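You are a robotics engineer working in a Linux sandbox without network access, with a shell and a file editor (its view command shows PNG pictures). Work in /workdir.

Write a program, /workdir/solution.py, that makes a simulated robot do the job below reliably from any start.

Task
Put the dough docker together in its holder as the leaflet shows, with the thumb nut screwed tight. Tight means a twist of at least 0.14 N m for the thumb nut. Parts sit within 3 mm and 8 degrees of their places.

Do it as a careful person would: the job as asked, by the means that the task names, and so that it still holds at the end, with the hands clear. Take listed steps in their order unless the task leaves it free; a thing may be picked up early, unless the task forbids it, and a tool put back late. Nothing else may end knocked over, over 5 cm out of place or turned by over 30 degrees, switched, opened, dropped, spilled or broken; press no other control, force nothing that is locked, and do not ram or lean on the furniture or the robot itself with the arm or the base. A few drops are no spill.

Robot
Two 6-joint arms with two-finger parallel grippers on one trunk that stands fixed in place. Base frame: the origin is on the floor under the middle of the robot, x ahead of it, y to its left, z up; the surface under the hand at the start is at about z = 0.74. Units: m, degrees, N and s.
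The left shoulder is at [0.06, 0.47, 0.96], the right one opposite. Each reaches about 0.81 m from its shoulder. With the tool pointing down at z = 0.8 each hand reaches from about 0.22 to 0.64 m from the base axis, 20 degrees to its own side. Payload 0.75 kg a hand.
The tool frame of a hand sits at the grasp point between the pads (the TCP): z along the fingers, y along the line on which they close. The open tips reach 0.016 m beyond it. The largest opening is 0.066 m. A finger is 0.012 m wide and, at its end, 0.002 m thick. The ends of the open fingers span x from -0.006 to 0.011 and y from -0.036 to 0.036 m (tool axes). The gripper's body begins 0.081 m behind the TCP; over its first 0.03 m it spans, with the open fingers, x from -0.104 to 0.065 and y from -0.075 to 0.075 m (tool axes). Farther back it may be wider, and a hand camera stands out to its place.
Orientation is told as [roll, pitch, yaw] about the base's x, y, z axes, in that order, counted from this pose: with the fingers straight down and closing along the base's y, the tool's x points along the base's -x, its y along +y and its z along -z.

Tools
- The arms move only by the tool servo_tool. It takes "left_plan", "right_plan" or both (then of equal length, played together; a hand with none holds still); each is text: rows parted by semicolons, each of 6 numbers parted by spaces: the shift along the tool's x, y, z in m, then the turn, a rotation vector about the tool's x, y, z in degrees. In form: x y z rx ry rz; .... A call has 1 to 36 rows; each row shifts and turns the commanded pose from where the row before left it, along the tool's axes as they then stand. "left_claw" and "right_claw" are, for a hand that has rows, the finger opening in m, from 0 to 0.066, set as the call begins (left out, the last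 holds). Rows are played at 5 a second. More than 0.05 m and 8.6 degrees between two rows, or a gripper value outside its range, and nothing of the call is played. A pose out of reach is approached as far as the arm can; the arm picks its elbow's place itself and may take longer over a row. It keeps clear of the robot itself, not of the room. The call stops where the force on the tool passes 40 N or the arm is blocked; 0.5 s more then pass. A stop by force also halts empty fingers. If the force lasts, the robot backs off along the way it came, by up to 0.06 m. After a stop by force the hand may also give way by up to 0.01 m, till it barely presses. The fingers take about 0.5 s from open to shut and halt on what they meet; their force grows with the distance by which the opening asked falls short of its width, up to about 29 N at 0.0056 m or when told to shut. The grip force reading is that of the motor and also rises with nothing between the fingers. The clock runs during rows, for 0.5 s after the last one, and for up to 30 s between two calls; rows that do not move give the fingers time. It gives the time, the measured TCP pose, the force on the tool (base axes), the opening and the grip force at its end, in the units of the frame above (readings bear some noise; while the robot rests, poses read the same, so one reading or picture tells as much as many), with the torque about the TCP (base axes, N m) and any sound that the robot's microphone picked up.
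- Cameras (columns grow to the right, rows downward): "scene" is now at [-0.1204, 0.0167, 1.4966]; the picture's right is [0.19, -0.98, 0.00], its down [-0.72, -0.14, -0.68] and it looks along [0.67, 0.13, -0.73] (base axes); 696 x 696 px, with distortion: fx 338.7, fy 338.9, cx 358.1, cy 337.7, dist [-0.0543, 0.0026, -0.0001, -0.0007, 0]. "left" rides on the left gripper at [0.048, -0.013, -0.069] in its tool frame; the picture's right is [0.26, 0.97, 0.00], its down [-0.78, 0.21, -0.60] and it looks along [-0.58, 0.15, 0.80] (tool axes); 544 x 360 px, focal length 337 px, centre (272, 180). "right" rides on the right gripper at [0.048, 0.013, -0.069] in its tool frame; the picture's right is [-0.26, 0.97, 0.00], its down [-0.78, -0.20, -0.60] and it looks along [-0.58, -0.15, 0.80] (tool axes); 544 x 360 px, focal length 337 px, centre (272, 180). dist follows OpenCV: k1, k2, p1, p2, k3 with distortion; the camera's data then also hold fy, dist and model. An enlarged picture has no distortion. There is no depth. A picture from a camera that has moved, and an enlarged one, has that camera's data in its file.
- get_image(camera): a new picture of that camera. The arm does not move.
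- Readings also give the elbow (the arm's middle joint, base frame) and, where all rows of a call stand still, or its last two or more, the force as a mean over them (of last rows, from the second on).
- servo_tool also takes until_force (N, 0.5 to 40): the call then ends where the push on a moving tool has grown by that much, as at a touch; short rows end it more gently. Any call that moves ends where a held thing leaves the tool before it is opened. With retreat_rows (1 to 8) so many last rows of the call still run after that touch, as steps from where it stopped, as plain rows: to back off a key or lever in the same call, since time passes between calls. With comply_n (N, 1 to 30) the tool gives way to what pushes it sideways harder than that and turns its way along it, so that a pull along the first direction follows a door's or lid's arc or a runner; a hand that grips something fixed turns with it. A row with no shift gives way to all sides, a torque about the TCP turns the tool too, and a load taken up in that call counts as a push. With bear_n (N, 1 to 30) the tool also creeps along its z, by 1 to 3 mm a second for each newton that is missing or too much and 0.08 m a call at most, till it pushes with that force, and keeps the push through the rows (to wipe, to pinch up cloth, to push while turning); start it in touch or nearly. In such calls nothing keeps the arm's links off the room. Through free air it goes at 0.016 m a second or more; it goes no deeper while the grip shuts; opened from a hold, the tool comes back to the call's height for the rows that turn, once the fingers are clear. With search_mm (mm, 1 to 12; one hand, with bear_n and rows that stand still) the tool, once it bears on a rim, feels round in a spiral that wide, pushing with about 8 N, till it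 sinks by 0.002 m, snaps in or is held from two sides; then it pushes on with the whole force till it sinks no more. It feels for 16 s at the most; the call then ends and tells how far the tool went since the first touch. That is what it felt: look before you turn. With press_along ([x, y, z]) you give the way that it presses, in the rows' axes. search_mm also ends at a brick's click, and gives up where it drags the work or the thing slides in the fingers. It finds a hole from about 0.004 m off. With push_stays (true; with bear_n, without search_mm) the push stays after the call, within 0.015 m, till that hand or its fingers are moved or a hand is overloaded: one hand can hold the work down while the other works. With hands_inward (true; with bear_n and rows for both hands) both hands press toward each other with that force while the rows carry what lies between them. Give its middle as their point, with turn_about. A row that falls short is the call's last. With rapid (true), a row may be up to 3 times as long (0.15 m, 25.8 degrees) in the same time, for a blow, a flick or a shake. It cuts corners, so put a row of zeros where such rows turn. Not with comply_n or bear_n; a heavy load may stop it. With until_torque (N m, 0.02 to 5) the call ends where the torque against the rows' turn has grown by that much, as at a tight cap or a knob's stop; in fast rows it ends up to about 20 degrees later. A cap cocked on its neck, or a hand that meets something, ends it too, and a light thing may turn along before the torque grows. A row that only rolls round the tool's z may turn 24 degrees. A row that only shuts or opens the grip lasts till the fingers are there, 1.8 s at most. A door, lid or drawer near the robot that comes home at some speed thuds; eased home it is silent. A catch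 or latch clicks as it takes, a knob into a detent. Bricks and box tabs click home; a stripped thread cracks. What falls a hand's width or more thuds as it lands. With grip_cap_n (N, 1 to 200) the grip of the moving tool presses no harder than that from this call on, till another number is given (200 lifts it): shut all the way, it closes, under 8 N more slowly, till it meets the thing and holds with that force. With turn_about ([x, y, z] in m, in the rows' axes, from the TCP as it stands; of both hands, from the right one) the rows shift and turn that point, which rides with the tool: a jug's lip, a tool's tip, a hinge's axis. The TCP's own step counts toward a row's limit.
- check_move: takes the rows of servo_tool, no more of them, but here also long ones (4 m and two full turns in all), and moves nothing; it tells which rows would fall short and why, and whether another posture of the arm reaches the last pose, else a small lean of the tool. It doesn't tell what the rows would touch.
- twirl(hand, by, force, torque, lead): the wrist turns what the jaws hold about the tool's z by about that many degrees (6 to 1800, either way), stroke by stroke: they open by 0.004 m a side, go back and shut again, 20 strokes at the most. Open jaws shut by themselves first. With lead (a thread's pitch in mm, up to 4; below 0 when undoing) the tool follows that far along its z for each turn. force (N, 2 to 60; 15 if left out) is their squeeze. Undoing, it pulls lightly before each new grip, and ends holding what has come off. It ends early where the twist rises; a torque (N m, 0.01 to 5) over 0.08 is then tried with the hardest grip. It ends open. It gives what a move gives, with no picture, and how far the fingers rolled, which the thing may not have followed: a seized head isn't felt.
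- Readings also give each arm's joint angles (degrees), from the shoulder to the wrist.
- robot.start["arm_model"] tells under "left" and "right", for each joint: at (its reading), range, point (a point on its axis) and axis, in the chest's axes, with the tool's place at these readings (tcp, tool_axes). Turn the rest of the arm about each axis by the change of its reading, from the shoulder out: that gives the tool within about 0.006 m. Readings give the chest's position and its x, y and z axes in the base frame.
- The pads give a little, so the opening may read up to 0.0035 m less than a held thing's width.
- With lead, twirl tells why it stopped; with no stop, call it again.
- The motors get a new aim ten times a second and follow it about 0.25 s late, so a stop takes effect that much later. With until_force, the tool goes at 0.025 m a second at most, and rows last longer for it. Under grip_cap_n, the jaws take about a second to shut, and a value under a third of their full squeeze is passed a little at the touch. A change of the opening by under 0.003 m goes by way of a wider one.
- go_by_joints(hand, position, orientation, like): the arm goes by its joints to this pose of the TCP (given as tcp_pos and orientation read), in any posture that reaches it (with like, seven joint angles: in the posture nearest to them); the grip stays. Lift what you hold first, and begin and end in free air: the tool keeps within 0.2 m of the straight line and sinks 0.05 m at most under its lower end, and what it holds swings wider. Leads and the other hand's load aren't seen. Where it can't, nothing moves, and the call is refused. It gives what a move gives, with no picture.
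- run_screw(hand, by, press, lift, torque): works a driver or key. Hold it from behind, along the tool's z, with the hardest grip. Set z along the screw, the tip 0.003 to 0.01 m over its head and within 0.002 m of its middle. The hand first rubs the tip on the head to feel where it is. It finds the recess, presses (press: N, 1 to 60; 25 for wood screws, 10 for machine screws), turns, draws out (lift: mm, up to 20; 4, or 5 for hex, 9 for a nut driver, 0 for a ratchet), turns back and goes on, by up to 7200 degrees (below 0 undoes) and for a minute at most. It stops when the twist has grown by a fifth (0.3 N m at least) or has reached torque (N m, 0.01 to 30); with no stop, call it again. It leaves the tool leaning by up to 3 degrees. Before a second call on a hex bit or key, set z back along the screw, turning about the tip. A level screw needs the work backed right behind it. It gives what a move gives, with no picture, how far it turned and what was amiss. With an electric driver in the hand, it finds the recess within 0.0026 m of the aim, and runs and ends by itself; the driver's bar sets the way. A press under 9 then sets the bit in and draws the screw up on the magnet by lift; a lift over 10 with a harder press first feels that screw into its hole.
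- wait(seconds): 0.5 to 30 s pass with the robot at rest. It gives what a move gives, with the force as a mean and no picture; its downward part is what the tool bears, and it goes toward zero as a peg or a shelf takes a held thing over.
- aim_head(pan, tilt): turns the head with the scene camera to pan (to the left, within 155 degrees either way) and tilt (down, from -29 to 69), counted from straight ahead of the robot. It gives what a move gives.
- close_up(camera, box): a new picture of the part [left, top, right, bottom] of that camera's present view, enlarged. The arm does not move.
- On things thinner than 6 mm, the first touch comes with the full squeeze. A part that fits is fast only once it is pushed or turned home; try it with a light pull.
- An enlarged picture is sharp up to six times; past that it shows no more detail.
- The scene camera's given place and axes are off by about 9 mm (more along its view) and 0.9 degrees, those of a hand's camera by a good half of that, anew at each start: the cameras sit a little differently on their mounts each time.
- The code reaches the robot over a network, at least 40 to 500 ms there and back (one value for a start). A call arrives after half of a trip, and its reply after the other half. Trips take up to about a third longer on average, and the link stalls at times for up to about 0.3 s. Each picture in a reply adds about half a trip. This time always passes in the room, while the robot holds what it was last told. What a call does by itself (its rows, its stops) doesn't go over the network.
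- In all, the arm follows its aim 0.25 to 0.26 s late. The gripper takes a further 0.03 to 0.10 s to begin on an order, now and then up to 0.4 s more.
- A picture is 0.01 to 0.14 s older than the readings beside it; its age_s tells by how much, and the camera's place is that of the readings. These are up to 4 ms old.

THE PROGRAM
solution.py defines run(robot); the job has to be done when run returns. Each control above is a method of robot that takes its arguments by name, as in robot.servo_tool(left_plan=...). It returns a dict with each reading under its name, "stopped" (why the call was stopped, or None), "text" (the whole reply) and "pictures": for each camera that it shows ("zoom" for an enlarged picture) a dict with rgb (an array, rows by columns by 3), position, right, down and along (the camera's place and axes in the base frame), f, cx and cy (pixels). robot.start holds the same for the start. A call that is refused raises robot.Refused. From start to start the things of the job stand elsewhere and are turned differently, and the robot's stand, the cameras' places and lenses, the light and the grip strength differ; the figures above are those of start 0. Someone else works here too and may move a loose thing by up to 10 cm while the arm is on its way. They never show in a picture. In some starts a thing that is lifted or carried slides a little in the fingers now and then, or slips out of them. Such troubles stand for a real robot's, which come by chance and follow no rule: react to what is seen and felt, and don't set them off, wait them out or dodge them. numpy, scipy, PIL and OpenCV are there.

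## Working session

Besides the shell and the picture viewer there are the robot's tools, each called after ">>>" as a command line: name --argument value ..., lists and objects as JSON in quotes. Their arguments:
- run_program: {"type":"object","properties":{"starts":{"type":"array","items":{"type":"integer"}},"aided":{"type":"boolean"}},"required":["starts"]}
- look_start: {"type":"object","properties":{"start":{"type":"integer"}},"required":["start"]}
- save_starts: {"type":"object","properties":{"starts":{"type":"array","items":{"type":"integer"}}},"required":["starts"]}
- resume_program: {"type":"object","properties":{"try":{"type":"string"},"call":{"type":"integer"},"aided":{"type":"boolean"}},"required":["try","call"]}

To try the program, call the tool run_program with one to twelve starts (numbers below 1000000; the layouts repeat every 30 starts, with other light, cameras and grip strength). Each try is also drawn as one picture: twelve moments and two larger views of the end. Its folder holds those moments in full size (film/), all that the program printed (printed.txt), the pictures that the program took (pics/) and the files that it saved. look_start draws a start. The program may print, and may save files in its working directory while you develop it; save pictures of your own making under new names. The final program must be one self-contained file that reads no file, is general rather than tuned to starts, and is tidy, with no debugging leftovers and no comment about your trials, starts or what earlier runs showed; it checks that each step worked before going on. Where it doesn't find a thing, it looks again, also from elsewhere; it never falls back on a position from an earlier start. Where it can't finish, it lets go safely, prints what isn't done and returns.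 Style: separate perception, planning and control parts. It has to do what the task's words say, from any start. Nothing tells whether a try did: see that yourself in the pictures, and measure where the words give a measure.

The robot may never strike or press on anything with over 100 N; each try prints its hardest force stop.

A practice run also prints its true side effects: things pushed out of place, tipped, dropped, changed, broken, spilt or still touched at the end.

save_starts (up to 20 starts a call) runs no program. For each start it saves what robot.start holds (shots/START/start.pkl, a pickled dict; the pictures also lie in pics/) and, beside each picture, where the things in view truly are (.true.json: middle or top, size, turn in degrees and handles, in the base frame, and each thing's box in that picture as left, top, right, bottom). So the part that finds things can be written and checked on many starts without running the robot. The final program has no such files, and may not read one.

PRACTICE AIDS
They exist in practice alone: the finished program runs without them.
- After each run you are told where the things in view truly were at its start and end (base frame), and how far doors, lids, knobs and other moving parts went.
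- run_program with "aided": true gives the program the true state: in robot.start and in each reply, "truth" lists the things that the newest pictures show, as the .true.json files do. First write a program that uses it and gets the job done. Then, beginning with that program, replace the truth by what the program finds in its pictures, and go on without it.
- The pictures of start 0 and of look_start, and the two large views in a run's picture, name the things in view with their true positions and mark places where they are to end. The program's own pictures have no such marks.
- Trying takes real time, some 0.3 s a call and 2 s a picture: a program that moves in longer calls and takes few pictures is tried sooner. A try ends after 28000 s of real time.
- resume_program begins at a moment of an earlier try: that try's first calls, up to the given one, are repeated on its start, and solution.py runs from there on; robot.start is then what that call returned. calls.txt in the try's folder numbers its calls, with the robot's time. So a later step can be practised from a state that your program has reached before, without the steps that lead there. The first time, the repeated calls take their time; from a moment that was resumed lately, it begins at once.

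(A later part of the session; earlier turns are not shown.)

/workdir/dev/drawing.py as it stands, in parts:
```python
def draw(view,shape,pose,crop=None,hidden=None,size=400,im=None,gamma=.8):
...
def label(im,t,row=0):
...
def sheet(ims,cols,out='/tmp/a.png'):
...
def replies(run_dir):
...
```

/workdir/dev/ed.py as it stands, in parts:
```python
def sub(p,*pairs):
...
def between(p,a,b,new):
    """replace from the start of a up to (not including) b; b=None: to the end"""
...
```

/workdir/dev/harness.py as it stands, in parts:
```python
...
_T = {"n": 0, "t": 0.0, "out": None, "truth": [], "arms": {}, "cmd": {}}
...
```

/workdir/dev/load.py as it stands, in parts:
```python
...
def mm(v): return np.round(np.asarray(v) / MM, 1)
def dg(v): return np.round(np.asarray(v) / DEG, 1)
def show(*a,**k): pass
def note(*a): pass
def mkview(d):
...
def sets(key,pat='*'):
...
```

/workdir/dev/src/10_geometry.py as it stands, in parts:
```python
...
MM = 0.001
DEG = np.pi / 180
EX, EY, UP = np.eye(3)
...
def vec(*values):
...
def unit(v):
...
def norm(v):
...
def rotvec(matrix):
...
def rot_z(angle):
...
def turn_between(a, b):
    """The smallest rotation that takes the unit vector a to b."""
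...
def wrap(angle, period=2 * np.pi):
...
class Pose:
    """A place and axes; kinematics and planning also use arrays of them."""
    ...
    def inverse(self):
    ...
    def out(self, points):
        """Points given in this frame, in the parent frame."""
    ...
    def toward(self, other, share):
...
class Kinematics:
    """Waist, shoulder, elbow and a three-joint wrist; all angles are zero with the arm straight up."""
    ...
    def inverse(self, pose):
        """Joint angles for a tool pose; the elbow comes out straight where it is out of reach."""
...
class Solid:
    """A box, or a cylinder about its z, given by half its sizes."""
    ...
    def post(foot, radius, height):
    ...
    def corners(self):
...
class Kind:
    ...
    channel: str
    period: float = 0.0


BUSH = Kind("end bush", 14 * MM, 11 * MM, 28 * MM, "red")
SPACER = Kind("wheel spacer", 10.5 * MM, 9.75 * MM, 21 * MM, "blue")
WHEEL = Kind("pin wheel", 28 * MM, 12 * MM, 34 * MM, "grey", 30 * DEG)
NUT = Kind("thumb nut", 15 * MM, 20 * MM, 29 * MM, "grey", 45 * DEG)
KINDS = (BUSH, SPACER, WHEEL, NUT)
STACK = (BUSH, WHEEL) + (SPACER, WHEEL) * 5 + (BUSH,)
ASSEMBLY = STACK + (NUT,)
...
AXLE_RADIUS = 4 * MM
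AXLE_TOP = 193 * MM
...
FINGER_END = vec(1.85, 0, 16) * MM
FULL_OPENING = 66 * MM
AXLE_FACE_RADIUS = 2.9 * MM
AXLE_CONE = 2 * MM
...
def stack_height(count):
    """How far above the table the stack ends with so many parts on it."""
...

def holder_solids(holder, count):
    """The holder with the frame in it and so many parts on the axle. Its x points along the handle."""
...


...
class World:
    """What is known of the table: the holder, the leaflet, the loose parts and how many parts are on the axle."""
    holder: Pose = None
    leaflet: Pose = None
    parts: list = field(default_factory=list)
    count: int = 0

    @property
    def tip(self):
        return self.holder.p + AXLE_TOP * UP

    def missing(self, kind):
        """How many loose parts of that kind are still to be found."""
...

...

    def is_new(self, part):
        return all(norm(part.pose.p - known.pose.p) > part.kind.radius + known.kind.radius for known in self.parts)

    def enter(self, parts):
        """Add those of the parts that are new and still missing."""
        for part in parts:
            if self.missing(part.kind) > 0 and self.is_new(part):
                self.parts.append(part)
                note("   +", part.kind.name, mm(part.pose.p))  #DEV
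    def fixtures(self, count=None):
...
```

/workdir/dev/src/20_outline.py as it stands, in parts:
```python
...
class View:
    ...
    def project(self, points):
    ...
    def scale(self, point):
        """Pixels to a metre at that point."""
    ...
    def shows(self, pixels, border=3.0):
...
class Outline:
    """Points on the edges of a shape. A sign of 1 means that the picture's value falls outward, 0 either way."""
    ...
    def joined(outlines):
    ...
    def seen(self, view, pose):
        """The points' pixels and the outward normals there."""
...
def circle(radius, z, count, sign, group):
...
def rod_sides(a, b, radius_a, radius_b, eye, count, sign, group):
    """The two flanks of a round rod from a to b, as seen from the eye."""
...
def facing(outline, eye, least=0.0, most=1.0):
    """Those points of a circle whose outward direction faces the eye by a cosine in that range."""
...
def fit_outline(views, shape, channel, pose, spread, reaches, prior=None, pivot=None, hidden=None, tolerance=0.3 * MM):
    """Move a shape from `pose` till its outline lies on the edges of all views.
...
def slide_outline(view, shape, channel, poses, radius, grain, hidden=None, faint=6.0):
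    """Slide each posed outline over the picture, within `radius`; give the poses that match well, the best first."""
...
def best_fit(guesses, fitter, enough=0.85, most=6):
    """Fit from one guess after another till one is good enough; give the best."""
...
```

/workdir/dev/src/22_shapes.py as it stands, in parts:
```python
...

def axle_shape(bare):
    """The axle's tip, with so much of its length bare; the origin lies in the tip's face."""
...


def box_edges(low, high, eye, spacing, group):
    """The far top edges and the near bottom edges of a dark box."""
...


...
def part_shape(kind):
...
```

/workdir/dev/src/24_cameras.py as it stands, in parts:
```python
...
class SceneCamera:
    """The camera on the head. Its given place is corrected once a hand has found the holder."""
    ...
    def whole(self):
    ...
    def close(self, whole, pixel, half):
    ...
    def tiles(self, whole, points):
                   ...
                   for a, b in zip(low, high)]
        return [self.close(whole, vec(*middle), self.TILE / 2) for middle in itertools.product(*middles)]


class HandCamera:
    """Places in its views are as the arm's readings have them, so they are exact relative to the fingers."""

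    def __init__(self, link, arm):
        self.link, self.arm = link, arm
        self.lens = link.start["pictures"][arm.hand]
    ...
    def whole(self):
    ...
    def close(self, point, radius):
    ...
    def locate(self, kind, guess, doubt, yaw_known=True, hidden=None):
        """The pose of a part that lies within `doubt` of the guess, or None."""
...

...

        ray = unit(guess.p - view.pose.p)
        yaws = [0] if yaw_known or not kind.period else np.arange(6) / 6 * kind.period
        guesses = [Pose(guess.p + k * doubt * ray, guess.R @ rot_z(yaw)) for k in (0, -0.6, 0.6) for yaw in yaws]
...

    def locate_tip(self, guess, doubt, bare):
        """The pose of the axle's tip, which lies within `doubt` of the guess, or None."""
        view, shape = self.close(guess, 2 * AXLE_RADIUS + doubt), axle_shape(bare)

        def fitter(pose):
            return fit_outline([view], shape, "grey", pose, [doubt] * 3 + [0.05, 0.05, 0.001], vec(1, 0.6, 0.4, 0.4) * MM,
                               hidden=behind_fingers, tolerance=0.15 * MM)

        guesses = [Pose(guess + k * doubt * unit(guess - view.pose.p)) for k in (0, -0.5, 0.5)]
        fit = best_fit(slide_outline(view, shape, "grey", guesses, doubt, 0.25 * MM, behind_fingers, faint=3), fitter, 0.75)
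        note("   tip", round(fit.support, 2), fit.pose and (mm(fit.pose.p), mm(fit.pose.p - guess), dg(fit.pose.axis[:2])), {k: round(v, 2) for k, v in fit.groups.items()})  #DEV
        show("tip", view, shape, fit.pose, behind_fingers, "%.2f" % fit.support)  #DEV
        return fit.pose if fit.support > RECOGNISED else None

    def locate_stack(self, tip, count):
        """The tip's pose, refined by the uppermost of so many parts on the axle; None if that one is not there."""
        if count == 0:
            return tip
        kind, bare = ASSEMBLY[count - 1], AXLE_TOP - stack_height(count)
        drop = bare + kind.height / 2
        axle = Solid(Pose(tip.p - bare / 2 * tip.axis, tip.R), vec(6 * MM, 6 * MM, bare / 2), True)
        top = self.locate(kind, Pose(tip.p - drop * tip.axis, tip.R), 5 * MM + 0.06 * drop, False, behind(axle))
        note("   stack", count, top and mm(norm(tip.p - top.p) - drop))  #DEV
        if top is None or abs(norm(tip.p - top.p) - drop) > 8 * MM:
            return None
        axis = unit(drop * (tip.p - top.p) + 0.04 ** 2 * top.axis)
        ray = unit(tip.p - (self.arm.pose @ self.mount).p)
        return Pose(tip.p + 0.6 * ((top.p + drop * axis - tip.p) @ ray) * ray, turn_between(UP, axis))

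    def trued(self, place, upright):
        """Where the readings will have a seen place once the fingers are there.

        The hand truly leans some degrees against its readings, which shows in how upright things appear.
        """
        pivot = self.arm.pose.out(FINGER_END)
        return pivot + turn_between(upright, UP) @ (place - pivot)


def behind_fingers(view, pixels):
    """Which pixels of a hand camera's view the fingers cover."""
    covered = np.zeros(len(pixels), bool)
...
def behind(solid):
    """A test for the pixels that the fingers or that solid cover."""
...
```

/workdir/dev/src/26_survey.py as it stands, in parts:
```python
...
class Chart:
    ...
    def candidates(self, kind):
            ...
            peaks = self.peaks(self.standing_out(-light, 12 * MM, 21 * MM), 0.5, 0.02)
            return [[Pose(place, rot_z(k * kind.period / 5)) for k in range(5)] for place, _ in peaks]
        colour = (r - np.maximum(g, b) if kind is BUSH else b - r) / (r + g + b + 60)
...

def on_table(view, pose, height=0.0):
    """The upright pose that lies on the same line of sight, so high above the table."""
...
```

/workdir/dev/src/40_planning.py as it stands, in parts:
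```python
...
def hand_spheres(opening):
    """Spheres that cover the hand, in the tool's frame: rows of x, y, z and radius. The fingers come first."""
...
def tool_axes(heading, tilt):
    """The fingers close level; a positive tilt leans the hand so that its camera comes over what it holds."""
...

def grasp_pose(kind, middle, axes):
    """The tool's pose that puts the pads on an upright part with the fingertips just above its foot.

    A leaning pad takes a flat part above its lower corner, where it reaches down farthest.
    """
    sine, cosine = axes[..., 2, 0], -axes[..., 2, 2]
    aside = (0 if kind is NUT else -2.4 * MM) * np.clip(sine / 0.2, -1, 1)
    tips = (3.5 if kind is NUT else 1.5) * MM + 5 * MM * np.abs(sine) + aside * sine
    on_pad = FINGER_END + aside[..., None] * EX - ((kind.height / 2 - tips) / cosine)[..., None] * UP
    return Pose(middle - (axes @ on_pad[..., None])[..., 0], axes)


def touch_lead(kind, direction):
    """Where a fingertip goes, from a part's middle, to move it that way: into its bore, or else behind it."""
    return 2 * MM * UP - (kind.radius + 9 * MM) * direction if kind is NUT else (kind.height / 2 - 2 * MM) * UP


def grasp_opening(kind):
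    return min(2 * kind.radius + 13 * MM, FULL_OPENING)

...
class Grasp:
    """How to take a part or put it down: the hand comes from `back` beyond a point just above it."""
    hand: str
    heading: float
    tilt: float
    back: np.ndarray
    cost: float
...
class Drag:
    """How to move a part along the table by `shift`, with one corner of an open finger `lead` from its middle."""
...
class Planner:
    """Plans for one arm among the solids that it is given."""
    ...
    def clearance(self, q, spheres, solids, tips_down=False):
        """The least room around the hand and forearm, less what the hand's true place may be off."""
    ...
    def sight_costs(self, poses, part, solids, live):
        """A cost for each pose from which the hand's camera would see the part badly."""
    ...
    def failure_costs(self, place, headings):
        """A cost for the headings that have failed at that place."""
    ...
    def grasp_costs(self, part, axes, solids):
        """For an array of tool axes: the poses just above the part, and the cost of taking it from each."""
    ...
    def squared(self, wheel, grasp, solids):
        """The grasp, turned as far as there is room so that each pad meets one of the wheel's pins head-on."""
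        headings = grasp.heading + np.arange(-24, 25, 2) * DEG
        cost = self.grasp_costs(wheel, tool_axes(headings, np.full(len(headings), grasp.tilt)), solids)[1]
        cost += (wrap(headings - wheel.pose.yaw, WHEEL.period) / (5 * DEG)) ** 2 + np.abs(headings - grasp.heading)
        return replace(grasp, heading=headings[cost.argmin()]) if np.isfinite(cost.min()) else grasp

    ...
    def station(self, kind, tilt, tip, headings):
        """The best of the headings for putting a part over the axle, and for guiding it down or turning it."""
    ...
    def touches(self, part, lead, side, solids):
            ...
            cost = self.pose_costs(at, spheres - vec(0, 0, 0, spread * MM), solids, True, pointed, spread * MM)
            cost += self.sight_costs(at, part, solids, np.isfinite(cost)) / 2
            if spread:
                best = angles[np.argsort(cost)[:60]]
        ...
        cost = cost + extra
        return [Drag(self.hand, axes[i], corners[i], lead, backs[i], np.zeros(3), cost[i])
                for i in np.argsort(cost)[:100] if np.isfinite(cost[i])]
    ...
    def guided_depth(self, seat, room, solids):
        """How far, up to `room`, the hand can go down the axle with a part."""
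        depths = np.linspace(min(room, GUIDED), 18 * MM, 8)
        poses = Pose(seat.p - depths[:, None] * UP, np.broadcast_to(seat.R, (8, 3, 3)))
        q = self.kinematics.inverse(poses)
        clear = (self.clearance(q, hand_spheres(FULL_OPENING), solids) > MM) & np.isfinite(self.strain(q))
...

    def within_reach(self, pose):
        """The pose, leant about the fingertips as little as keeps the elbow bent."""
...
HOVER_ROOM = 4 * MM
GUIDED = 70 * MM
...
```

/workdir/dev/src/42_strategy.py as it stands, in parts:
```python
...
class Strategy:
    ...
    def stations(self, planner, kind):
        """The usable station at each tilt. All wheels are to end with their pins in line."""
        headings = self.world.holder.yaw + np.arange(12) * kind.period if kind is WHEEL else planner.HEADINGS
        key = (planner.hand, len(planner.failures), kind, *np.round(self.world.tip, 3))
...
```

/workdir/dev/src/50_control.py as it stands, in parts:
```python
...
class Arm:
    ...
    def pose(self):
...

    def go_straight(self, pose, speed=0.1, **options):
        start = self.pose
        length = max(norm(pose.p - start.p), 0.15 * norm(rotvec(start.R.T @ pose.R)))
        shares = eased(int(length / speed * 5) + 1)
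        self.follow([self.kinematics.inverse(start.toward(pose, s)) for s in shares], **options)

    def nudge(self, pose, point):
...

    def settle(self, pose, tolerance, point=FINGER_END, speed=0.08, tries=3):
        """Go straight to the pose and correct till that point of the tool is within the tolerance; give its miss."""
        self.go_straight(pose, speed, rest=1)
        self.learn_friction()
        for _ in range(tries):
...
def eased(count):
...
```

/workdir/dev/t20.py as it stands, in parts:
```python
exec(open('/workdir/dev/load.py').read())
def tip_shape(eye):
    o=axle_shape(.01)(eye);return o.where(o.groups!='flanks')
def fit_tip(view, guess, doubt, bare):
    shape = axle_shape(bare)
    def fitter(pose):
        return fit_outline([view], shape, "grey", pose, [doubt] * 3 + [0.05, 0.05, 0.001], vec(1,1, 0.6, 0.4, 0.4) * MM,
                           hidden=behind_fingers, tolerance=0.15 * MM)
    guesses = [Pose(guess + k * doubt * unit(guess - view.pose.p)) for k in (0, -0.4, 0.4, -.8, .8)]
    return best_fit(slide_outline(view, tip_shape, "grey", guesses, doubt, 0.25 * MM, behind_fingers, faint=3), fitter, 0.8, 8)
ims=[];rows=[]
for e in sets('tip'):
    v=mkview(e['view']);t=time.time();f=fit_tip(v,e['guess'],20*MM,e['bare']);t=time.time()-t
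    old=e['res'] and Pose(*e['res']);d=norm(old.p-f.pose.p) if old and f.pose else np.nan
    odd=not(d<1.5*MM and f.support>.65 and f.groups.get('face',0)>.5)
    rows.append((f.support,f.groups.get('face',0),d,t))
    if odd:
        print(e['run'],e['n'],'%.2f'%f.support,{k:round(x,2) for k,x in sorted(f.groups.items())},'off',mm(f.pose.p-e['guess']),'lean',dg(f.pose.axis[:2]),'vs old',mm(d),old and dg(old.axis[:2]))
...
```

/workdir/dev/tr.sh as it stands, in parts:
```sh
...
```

```bash
cd /workdir; cat > dev/hook_dump2.py <<'EOF'
import atexit
_D={'stack':[]}
def _v(view): return dict(rgb=cv2.imencode('.png',view.rgb)[1],pose=(view.pose.p,view.pose.R),f=view.f,centre=view.centre,tool=view.tool and (view.tool.p,view.tool.R),opening=view.opening)
_W={}
_oi=Surveyor.__init__
def _i(self,link,world,hands): _oi(self,link,world,hands);_W['w']=world
Surveyor.__init__=_i
_oc=SceneCamera.close
def _c(self,*a):
    v=_oc(self,*a);w=_W['w']
    if w.holder is not None and v.shows(v.project(w.holder.p+stack_height(w.count)*UP),30):
        _D['stack'].append(dict(n=_T['n'],view=_v(v),holder=(w.holder.p,w.holder.R),count=w.count,truth=_T['truth']))
    return v
SceneCamera.close=_c
atexit.register(lambda: pickle.dump(_D,open('/workdir/dev/sets/scene%s.pkl'%os.path.basename(run_dir),'wb')))
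EOF
grep -c "survey" runs/020*/trace.txt | tr '\n' ' '; grep -c "survey" runs/01[67]*/trace.txt | tr '\n' ' '
time (for k in 4 17 5 7 1 6 12 8; do echo 020_start$k; done | xargs -P2 -I{} sh -c 'HOOK=dev/hook_dump2.py TAG=zzz timeout 280 python3 dev/replay.py {} --quiet > /tmp/rp_{}.txt 2>&1'); ls -la dev/sets | grep scene
```

```text
runs/020_start1/trace.txt:5 runs/020_start10/trace.txt:3 runs/020_start12/trace.txt:2 runs/020_start15/trace.txt:10 runs/020_start17/trace.txt:58 runs/020_start3/trace.txt:4 runs/020_start4/trace.txt:30 runs/020_start5/trace.txt:16 runs/020_start6/trace.txt:2 runs/020_start7/trace.txt:13 runs/020_start8/trace.txt:3 runs/020_start9/trace.txt:2 runs/016_start0/trace.txt:20 runs/016_start11/trace.txt:11 runs/016_start2/trace.txt:5 runs/017_start0/trace.txt:3 runs/017_start14/trace.txt:3 runs/017_start2/trace.txt:1 -rw-r--r-- 1 agent agent  1417085 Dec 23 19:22 scene020_start1.pkl
-rw-r--r-- 1 agent agent   706004 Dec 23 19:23 scene020_start12.pkl
-rw-r--r-- 1 agent agent  5229903 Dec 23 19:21 scene020_start17.pkl
-rw-r--r-- 1 agent agent  7653080 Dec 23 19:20 scene020_start4.pkl
-rw-r--r-- 1 agent agent  2258065 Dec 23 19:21 scene020_start5.pkl
-rw-r--r-- 1 agent agent  1405075 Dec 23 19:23 scene020_start6.pkl
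-rw-r--r-- 1 agent agent  5649661 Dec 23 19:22 scene020_start7.pkl
-rw-r--r-- 1 agent agent  2232405 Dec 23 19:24 scene020_start8.pkl
real	6m27.110s
user	11m17.726s
sys	0m12.126s
```

```bash
cd /workdir; cat > dev/t23.py <<'EOF'
exec(open('/workdir/dev/load.py').read())
def top_support(view, holder, count):
    kind, top = ASSEMBLY[count - 1], holder.p + stack_height(count) * UP
    shape, hidden = part_shape(kind), behind(Solid.post(top, AXLE_RADIUS + MM, AXLE_TOP - stack_height(count)))
    def fitter(pose):
        return fit_outline([view], shape, kind.channel, pose, [4 * MM] * 3 + [0.02, 0.02, 0.15], vec(1.5, 1, 1) * MM, hidden=hidden, tolerance=0.5 * MM)
    guesses = [Pose(top - kind.height / 2 * UP, holder.R @ rot_z(k / 6 * kind.period)) for k in range(6 if kind.period else 1)]
    return best_fit(slide_outline(view, shape, kind.channel, guesses, 6 * MM, 0.6 * MM, hidden), fitter, 0.8, 4),shape,hidden
ims=[];seen=set()
for e in sets('stack','scene*'):
    v=mkview(e['view']);H=Pose(*e['holder'])
    F=[t for t in e['truth'] if t['name']=='docker frame']
    if not F: continue
    ax=vec(F[0]['centre'][0],F[0]['centre'][1]+.096)
    on=sorted([(t['centre'][2],t['name'].split()[-1]) for t in e['truth'] if t['name'] in [k.name for k in KINDS] and norm(t['centre'][:2]-ax)<.012])
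    key=(e['run'],len(on))
    if key in seen: continue
    seen.add(key);c=e['count'];out=[]
    for k in range(max(c-2,1),min(c+3,15)):
        f,shape,hid=top_support(v,H,k);out.append((f.support,k,f,shape,hid))
    print(e['run'][9:],e['n'],'count',c,'true top',on[-1:],' | '.join('%d %s %.2f dz %.0f'%(k,ASSEMBLY[k-1].name[-5:],s,mm(f.pose.p[2]-H.p[2]-stack_height(k)+ASSEMBLY[k-1].height/2) if f.pose else 0) for s,k,f,_,_ in out))
    s,k,f,shape,hid=max(out,key=lambda x:x[0])
    ims.append(label(draw(v,shape,f.pose,crop=(v.project(H.p+.115*UP),.16*v.scale(H.p+.1*UP)),hidden=hid,size=300),'%s %d: %d %.2f'%(e['run'][9:],e['n'],k,s)))
sheet(ims[:18],6)
EOF
python3 dev/t23.py
```

```text
Traceback (most recent call last):
  File "/workdir/dev/t23.py", line 24, in <module>
    sheet(ims[:18],6)
    ~~~~~^^^^^^^^^^^^
  File "<string>", line 16, in sheet
ValueError: need at least one array to concatenate
```

```bash
cd /workdir; python3 - <<'EOF'
exec(open('/workdir/dev/load.py').read())
for e in list(sets('stack','scene*'))[::9]: print(e['run'],e['n'],e['count'],[t['name'] for t in e['truth']][:20])
EOF
```

```text
scene020_start1 20 0 ['end bush', 'pin wheel', 'wheel spacer', 'pin wheel', 'wheel spacer', 'pin wheel', 'wheel spacer', 'pin wheel', 'wheel spacer', 'pin wheel', 'wheel spacer', 'pin wheel', 'end bush', 'thumb nut', 'rosette board', 'pizza box']
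scene020_start4 398 11 ['end bush', 'pin wheel', 'wheel spacer', 'pin wheel', 'wheel spacer', 'pin wheel', 'wheel spacer', 'pin wheel', 'wheel spacer', 'pin wheel', 'wheel spacer', 'pin wheel', 'end bush', 'thumb nut', 'heart batter mould', 'pizza box front wall']
scene020_start5 380 11 ['end bush', 'pin wheel', 'wheel spacer', 'pin wheel', 'wheel spacer', 'pin wheel', 'pin wheel', 'wheel spacer', 'pin wheel', 'pin wheel', 'end bush', 'thumb nut', 'heart batter mould', 'pizza box', 'pizza box left side', 'clover batter mould']
scene020_start7 262 4 ['end bush', 'pin wheel', 'pin wheel', 'wheel spacer', 'pin wheel', 'wheel spacer', 'pin wheel', 'wheel spacer', 'pin wheel', 'wheel spacer', 'pin wheel', 'end bush', 'thumb nut', 'pizza box front wall', 'pizza box', 'heart batter mould']
scene020_start17 122 2 ['end bush', 'pin wheel', 'wheel spacer', 'pin wheel', 'wheel spacer', 'pin wheel', 'wheel spacer', 'pin wheel', 'wheel spacer', 'pin wheel', 'wheel spacer', 'pin wheel', 'end bush', 'thumb nut', 'pizza box front wall', 'pizza box']
```

```bash
cd /workdir; python3 - <<'EOF'
s=open('dev/t23.py').read()
s=s.replace("""    F=[t for t in e['truth'] if t['name']=='docker frame']
    if not F: continue
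    ax=vec(F[0]['centre'][0],F[0]['centre'][1]+.096)
""","    ax=H.p[:2]\n").replace("<.012","<.022").replace("key=(e['run'],len(on))","key=(e['run'],e['count'],str(on[-1:]))")
open('dev/t23.py','w').write(s)
EOF
python3 dev/t23.py
```

```text
start1 20 count 0 true top [] 1  bush 0.11 dz 1 | 2 wheel 0.23 dz 3
start4 16 count 0 true top [] 1  bush 0.10 dz -5 | 2 wheel 0.18 dz 2
start4 397 count 11 true top [(0.893, 'spacer')] 9 pacer 0.14 dz -3 | 10 wheel 0.71 dz 2 | 11 pacer 0.84 dz 1 | 12 wheel 0.29 dz -4 | 13  bush 0.14 dz -5
start4 428 count 11 true top [(0.904, 'wheel')] 9 pacer 0.17 dz -3 | 10 wheel 0.40 dz 2 | 11 pacer 0.09 dz 2 | 12 wheel 0.80 dz 2 | 13  bush 0.04 dz -5
start5 18 count 0 true top [] 1  bush 0.15 dz -5 | 2 wheel 0.23 dz 4
start5 364 count 11 true top [(0.893, 'spacer')] 9 pacer 0.07 dz -5 | 10 wheel 0.72 dz 3 | 11 pacer 0.91 dz 0 | 12 wheel 0.34 dz -4 | 13  bush 0.10 dz -2
start6 20 count 0 true top [] 1  bush 0.12 dz -4 | 2 wheel 0.29 dz 4
start7 20 count 0 true top [] 1  bush 0.12 dz -2 | 2 wheel 0.23 dz 4
start7 261 count 4 true top [(0.828, 'spacer')] 2 wheel 0.54 dz -0 | 3 pacer 0.41 dz 4 | 4 wheel 0.72 dz 2 | 5 pacer 0.91 dz -1 | 6 wheel 0.32 dz -4
start8 18 count 0 true top [] 1  bush 0.10 dz -4 | 2 wheel 0.23 dz 0
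start8 298 count 9 true top [(0.871, 'spacer')] 7 pacer 0.11 dz -3 | 8 wheel 0.71 dz 3 | 9 pacer 0.96 dz -0 | 10 wheel 0.36 dz -4 | 11 pacer 0.33 dz -4
start12 17 count 0 true top [] 1  bush 0.14 dz -4 | 2 wheel 0.22 dz 4
start17 19 count 0 true top [] 1  bush 0.17 dz -4 | 2 wheel 0.22 dz 4
start17 122 count 2 true top [(0.806, 'spacer')] 1  bush 0.35 dz -4 | 2 wheel 0.84 dz 2 | 3 pacer 0.84 dz -1 | 4 wheel 0.32 dz -4
start17 196 count 3 true top [(0.816, 'spacer')] 1  bush 0.31 dz -4 | 2 wheel 0.82 dz 2 | 3 pacer 0.62 dz 5 | 4 wheel 0.35 dz -3 | 5 pacer 0.61 dz -5
start17 227 count 2 true top [(0.816, 'spacer')] 1  bush 0.33 dz -4 | 2 wheel 0.81 dz 2 | 3 pacer 0.62 dz 5 | 4 wheel 0.34 dz -3
start17 275 count 3 true top [(0.826, 'spacer')] 1  bush 0.30 dz -4 | 2 wheel 0.79 dz 2 | 3 pacer 0.49 dz -3 | 4 wheel 0.35 dz -3 | 5 pacer 0.58 dz 0
start17 302 count 2 true top [(0.826, 'spacer')] 1  bush 0.31 dz -4 | 2 wheel 0.77 dz 2 | 3 pacer 0.47 dz -3 | 4 wheel 0.33 dz -3
start17 355 count 3 true top [(0.836, 'spacer')] 1  bush 0.35 dz -4 | 2 wheel 0.83 dz 2 | 3 pacer 0.53 dz 1 | 4 wheel 0.32 dz -4 | 5 pacer 0.64 dz 5
```

View /tmp/a.png

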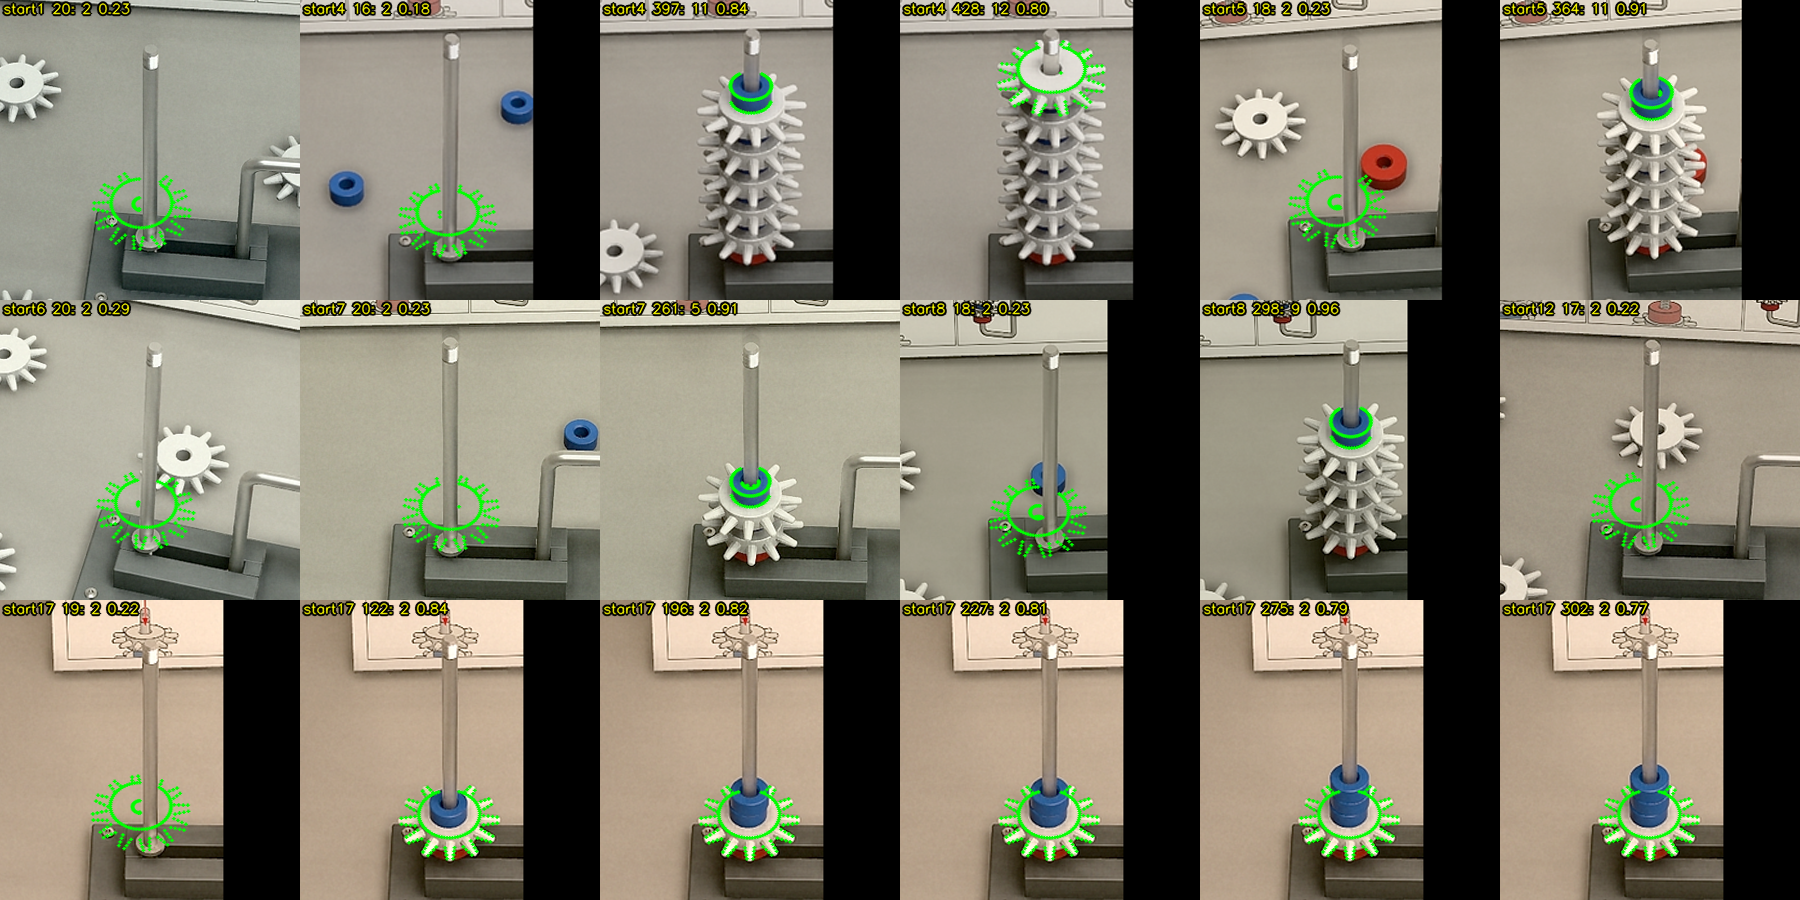

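```bash
cd /workdir; for k in 1 3 5 6 8 9 12; do echo "-- $k"; W=110 dev/tr.sh 020_start$k | grep -B1 heard | grep -v '^--' | cut -c1-110 | head -6; done; python3 - <<'EOF'
import pickle,glob,numpy as np
for k in (1,3,5,6,8,9,12):
    f=open(f'/workdir/runs/020_start{k}/replies.pkl','rb');last=None
    while True:
        try: n,a,r=pickle.load(f)
        except EOFError: break
        if not isinstance(r,str) and r.get('truth'):
            w=[t for t in r['truth'] if t['name']=='pin wheel' and t['centre'][2]>.78]
            if len(w)==6: last=w
    print(k,last and [round((t['yaw']+15)%30-15) for t in sorted(last,key=lambda t:t['centre'][2])])
EOF
```

```text
-- 1
[147 329.4] down [-0.6 -0.8 -72.4] [0.3 0.7 1.5] 27.2
[148 331.3] heard: thud
-- 3
[66 131.7] down [-1.3 0.1 -70.4] [-0.9 1.6 0.9] 26.2
[67 133.2] heard: thud
-- 5
[72 155.5] down [-0.1 0.6 -69.6] [1.1 1.9 1.4] 26.9
[73 156.8] heard: thud
-- 6
-- 8
[53 113.7] down [0.2 0. -69.2] [1.4 2.3 2.4] 27.3
[54 115.1] heard: thud
-- 9
[50 95.6] down [-1.7 1.6 -68.9] [-0.2 -0.6 1.6] 27.2
[51 97.0] heard: thud
-- 12
1 [2, 1, 0, 1, 2, 2]
3 [4, 1, 3, 2, 1, 5]
5 [1, -1, -1, 0, 0, 3]
6 [-1, -1, -1, -1, -1, -5]
8 [-2, -3, 0, -1, 0, -1]
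9 [1, 0, 0, 0, -1, -7]
12 [-1, 1, 0, 2, 3, 1]
```

```bash
cd /workdir; cp -r dev/src dev/src_020; python3 - <<'EOF'
exec(open('dev/ed.py').read())
# ---- shapes
between('22_shapes.py','def axle_shape(bare):','def box_edges','''def tip_shape(eye):
    """The axle's face and the cone around it; the origin lies in the face."""
    cone = circle(AXLE_RADIUS, -AXLE_CONE, 32, 0, "cone")
    from_above = eye[2] > np.hypot(eye[0], eye[1]) * AXLE_CONE / (AXLE_RADIUS - AXLE_FACE_RADIUS)
    return Outline.joined([circle(AXLE_FACE_RADIUS, 0.0, 32, 0, "face"), cone if from_above else facing(cone, eye)])


def axle_shape(bare):
    """The tip with the flanks of the axle, of which so much is bare."""
    def shape(eye):
        ends = -(AXLE_CONE + MM) * UP, -min(bare, 0.04) * UP
        return Outline.joined([tip_shape(eye), rod_sides(*ends, AXLE_RADIUS, AXLE_RADIUS, eye, 14, 0, "flanks")])
    return shape


''')
# ---- cameras
sub('24_cameras.py',('''        return [self.close(whole, vec(*middle), self.TILE / 2) for middle in itertools.product(*middles)]
''','''        return [self.close(whole, vec(*middle), self.TILE / 2) for middle in itertools.product(*middles)]

    def shown_count(self, whole, holder, counts):
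        """The highest of these numbers of parts that the axle shows, or None."""
        middle = holder.p + stack_height(min(counts)) * UP
        view = self.close(whole, whole.project(middle), 0.08 * whole.scale(middle))
        return next((count for count in sorted(counts, reverse=True) if count == 0 or shows_on_axle(view, holder, count)), None)
'''))
between('24_cameras.py','    def locate_tip(self, guess, doubt, bare):','    def trued(','''    def locate_tip(self, guess, doubt, bare):
        """The pose of the axle's tip, which lies within `doubt` of the guess, or None."""
        view, shape = self.close(guess, 2 * AXLE_RADIUS + doubt), axle_shape(bare)

        def fitter(pose):
            return fit_outline([view], shape, "grey", pose, [12 * MM] * 3 + [0.05, 0.05, 0.001], vec(1, 1, 0.6, 0.4, 0.4) * MM,
                               hidden=behind_fingers, tolerance=0.15 * MM)

        guesses = [Pose(guess + k * min(doubt, 15 * MM) * unit(guess - view.pose.p)) for k in (0, -0.4, 0.4, -0.8, 0.8)]
        matches = [slide_outline(view, each, "grey", guesses, doubt, 0.25 * MM, behind_fingers, faint=3) for each in (shape, tip_shape)]
        fit = best_fit([pose for pair in zip(*matches) for pose in pair], fitter, 0.8, 10)
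        note("   tip", round(fit.support, 2), fit.pose and (mm(fit.pose.p), mm(fit.pose.p - guess), dg(fit.pose.axis[:2])), {k: round(v, 2) for k, v in fit.groups.items()})  #DEV
        show("tip", view, shape, fit.pose, behind_fingers, "%.2f" % fit.support)  #DEV
        return fit.pose if fit.support > 0.6 and fit.groups.get("face", 0) > 0.45 else None

    def locate_top(self, tip, count, doubt):
        """The pose of the uppermost of so many parts under that tip, or None."""
        kind, bare = ASSEMBLY[count - 1], AXLE_TOP - stack_height(count)
        axle = Solid(Pose(tip.p - bare / 2 * tip.axis, tip.R), vec(5.5 * MM, 5.5 * MM, bare / 2), True)
        return self.locate(kind, Pose(tip.p - top_drop(count) * tip.axis, tip.R), doubt, False, behind(axle))

    def locate_axle(self, guess, doubt, count):
        """The pose of the axle's tip, or None. Where the tip is faint, a part just under it will do."""
        tip = self.locate_tip(guess, doubt, AXLE_TOP - stack_height(count))
        if tip is None and count == len(STACK):
            top = self.locate_top(Pose(guess), count, doubt)
            return top and Pose(top.p + top_drop(count) * top.axis, turn_between(UP, top.axis))
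        return tip

    def locate_stack(self, tip, count):
        """The tip's pose, refined by the uppermost of so many parts on the axle; None if that one does not show."""
        drop = top_drop(count)
        top = self.locate_top(tip, count, 5 * MM + 0.06 * drop)
        note("   stack", count, top and mm(norm(tip.p - top.p) - drop))  #DEV
        if top is None or abs(norm(tip.p - top.p) - drop) > 8 * MM:
            return None
        axis = unit(drop * (tip.p - top.p) + 0.04 ** 2 * top.axis)
        ray = unit(tip.p - (self.arm.pose @ self.mount).p)
        return Pose(tip.p + 0.6 * ((top.p + drop * axis - tip.p) @ ray) * ray, turn_between(UP, axis))

''')
sub('26_survey.py',('''def on_table(view, pose''','''def shows_on_axle(view, holder, count):
    """Whether a view from the side shows the last of so many parts at its place."""
    kind, top = ASSEMBLY[count - 1], holder.p + stack_height(count) * UP
    shape, hidden = part_shape(kind), behind(Solid.post(top, AXLE_RADIUS + MM, AXLE_TOP - stack_height(count)))

    def fitter(pose):
        return fit_outline([view], shape, kind.channel, pose, [4 * MM] * 3 + [0.02, 0.02, 0.15], vec(1.5, 1, 1) * MM,
                           hidden=hidden, tolerance=0.5 * MM)

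    guesses = [Pose(top - kind.height / 2 * UP, rot_z(yaw)) for yaw in kind.yaws]
    fit = best_fit(slide_outline(view, shape, kind.channel, guesses, 6 * MM, 0.6 * MM, hidden), fitter, 0.8, 4)
    note("   on axle", count, round(fit.support, 2))  #DEV
    show("stack", view, shape, fit.pose, hidden, "%.2f" % fit.support)  #DEV
    return fit.support > 0.6


def on_table(view, pose'''),
("""for k in range(5)] for place, _ in peaks]""","""for k in range(5)] for place, _ in peaks]"""))
sub('26_survey.py',("[[Pose(place, rot_z(k * kind.period / 5)) for k in range(5)] for place, _ in peaks]","[[Pose(place, rot_z(yaw)) for yaw in kind.yaws] for place, _ in peaks]"))
sub('24_cameras.py',("yaws = [0] if yaw_known or not kind.period else np.arange(6) / 6 * kind.period","yaws = [0] if yaw_known else kind.yaws"))
sub('10_geometry.py',('''    period: float = 0.0

''','''    period: float = 0.0

    @property
    def yaws(self):
        """Turns that between them cover the ways in which it may look."""
        return np.unique(np.arange(6) / 6 * self.period)

'''),('''def holder_solids(holder, count):''','''def top_drop(count):
    """How far under the axle's tip the middle of the last of so many parts lies."""
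    return AXLE_TOP - stack_height(count) + ASSEMBLY[count - 1].height / 2


def holder_solids(holder, count):'''),
('''    """What is known of the table: the holder, the leaflet, the loose parts and how many parts are on the axle."""
''','''    """What is known of the table: the holder, the leaflet, the loose parts and how many parts are on the axle.

    `confirmed` is how many of these have been seen there.
    """
'''),('''    count: int = 0

''','''    count: int = 0
    confirmed: int = 0

'''),
('''    def is_new(self, part):
        return all(norm(part.pose.p - known.pose.p) > part.kind.radius + known.kind.radius for known in self.parts)

    def enter(self, parts):
        """Add those of the parts that are new and still missing."""
        for part in parts:
            if self.missing(part.kind) > 0 and self.is_new(part):
''','''    def is_new(self, part, doubt):
        return all(norm(part.pose.p - known.pose.p) > max(part.kind.radius + known.kind.radius, doubt * (known.kind is part.kind))
                   for known in self.parts)

    def enter(self, parts, doubt=0.0):
        """Add those of the parts that are still missing and, though their places are in doubt, new."""
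        for part in parts:
            if self.missing(part.kind) > 0 and self.is_new(part, doubt):
'''))
# ---- planning
between('40_planning.py','def grasp_pose(','def touch_lead','''def grasp_pose(kind, middle, axes):
    """The tool's pose that puts the pads on an upright part, as low as the fingertips may go.

    A leaning pad takes a ring above its lower corner, and a wheel by the hub with that corner between two pins.
    """
    sine, cosine = axes[..., 2, 0], -axes[..., 2, 2]
    aside = {WHEEL: -4.9, NUT: 0}.get(kind, -2.4) * MM * np.clip(sine / 0.2, -1, 1)
    if kind is WHEEL:
        tips = kind.height / 2 + (2.7 - 4.4 * np.minimum(np.abs(sine), 0.57)) * MM
    else:
        tips = (3.5 if kind is NUT else 1.5) * MM + 5 * MM * np.abs(sine) + aside * sine
    on_pad = FINGER_END + aside[..., None] * EX - ((kind.height / 2 - tips) / cosine)[..., None] * UP
    return Pose(middle - (axes @ on_pad[..., None])[..., 0], axes)


''')
sub('40_planning.py',('''    return min(2 * kind.radius + 13 * MM, FULL_OPENING)''','''    return kind.grip_width + (9 if kind is WHEEL else 13) * MM'''),
('''        """The grasp, turned as far as there is room so that each pad meets one of the wheel's pins head-on."""
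        headings = grasp.heading + np.arange(-24, 25, 2) * DEG
        cost = self.grasp_costs(wheel, tool_axes(headings, np.full(len(headings), grasp.tilt)), solids)[1]
        cost += (wrap(headings - wheel.pose.yaw, WHEEL.period) / (5 * DEG)) ** 2 + np.abs(headings - grasp.heading)
''','''        """The grasp, turned as far as there is room so that each fingertip comes between two of the wheel's pins."""
        headings = grasp.heading + np.arange(-24, 25, 2) * DEG
        cost = self.grasp_costs(wheel, tool_axes(headings, np.full(len(headings), grasp.tilt)), solids)[1]
        cost += (wrap(headings - wheel.pose.yaw - WHEEL.period / 2, WHEEL.period) / (4 * DEG)) ** 2 + np.abs(headings - grasp.heading)
'''),
('''    hand: str
    axes: np.ndarray
    corner''','''    hand: str
    heading: float
    axes: np.ndarray
    corner'''),
('''            cost += self.sight_costs(at, part, solids, np.isfinite(cost)) / 2
''','''            cost += self.sight_costs(at, part, solids, np.isfinite(cost)) / 2 + self.failure_costs(part.pose.p, angles[:, 0])
'''),
("Drag(self.hand, axes[i], corners[i]","Drag(self.hand, angles[i, 0], axes[i], corners[i]"),
('''        depths = np.linspace(min(room, GUIDED), 18 * MM, 8)
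        poses = Pose(seat.p - depths[:, None] * UP, np.broadcast_to(seat.R, (8, 3, 3)))
''','''        depths = np.linspace(min(room, GUIDED + 20 * MM), min(room, 18 * MM), 24)
        poses = Pose(seat.p - depths[:, None] * UP, np.broadcast_to(seat.R, (len(depths), 3, 3)))
'''),
('''    def within_reach(self, pose):''','''    def widest_opening(self, pose, opening, solids):
        """The full opening if there is room for it at that pose, else the given one."""
        room = self.clearance(self.kinematics.inverse(pose)[None], hand_spheres(FULL_OPENING), solids)[0]
        return FULL_OPENING if room > 2 * HOVER_ROOM else opening

    def within_reach(self, pose):'''))
sub('42_strategy.py',("self.world.holder.yaw + np.arange(12) * kind.period if","self.world.holder.yaw + (np.arange(12) + 0.5) * kind.period if"))
# ---- control
sub('50_control.py',('''    def go_straight(self, pose, speed=0.1, **options):
        start = self.pose
        length = max(norm(pose.p - start.p), 0.15 * norm(rotvec(start.R.T @ pose.R)))
        shares = eased(int(length / speed * 5) + 1)
        self.follow([self.kinematics.inverse(start.toward(pose, s)) for s in shares], **options)
''','''    def go_straight(self, pose, speed=0.1, via=(), **options):
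        path = []
        for start, end in itertools.pairwise((self.pose, *via, pose)):
            length = max(norm(end.p - start.p), 0.15 * norm(rotvec(start.R.T @ end.R)))
            path += [self.kinematics.inverse(start.toward(end, share)) for share in eased(int(length / speed * 5) + 1)]
        self.follow(path, **options)
'''),('''    def settle(self, pose, tolerance, point=FINGER_END, speed=0.08, tries=3):''','''    def settle(self, pose, tolerance, point=FINGER_END, speed=0.08, tries=3, opening=None):'''),
('''        self.go_straight(pose, speed, rest=1)
        self.learn_friction()''','''        self.go_straight(pose, speed, rest=1, opening=opening)
        self.learn_friction()'''))
EOF
python3 - <<'EOF'
exec(open('/workdir/dev/load.py').read())
S=pickle.load(open('/workdir/shots/0/start.pkl','rb'))
K=Kinematics(S['arm_model']['left'],vec(*S['chest position']));P=Planner('left',K,Pose(vec(.048,-.013,-.069)))
W=World(Pose(vec(.45,0.0,.74),rot_z(-90*DEG)),Pose(vec(.66,0,.74)))
for t in P.THREADING_TILTS:
    st=P.station(BUSH,t,W.tip,P.HEADINGS)
    seat=grasp_pose(BUSH,W.tip+BUSH.height/2*UP,tool_axes(st.heading,t))
    ax=tool_axes(np.array(0.),t);g=grasp_pose(WHEEL,np.zeros(3),ax)
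    print(dg(t),round(st.cost,1),dg(st.heading),mm(P.guided_depth(seat,.15,W.fixtures())),'wheel corner',[mm(g.out(FINGER_END+s*4.9*MM*EX)) for s in (1,-1)])
EOF
```

```text
10.0 inf 0.0 18.0 wheel corner [array([-8.7,  0. ,  3.5]), array([1. , 0. , 1.8])]
15.0 1.8 150.0 86.9 wheel corner [array([-9. ,  0. ,  4.1]), array([0.4, 0. , 1.6])]
20.0 0.5 105.0 86.9 wheel corner [array([-8.8,  0. ,  4.5]), array([0.4, 0. , 1.2])]
25.0 0.2 150.0 90.0 wheel corner [array([-8.5,  0. ,  5. ]), array([0.4, 0. , 0.8])]
30.0 0.4 110.0 90.0 wheel corner [array([-8.2,  0. ,  5.4]), array([0.3, 0. , 0.5])]
35.0 0.8 150.0 90.0 wheel corner [array([-7.9,  0. ,  5.8]), array([0.1, 0. , 0.2])]
40.0 1.4 100.0 90.0 wheel corner [array([-7.3,  0. ,  6.5]), array([0.2, 0. , 0.2])]
```

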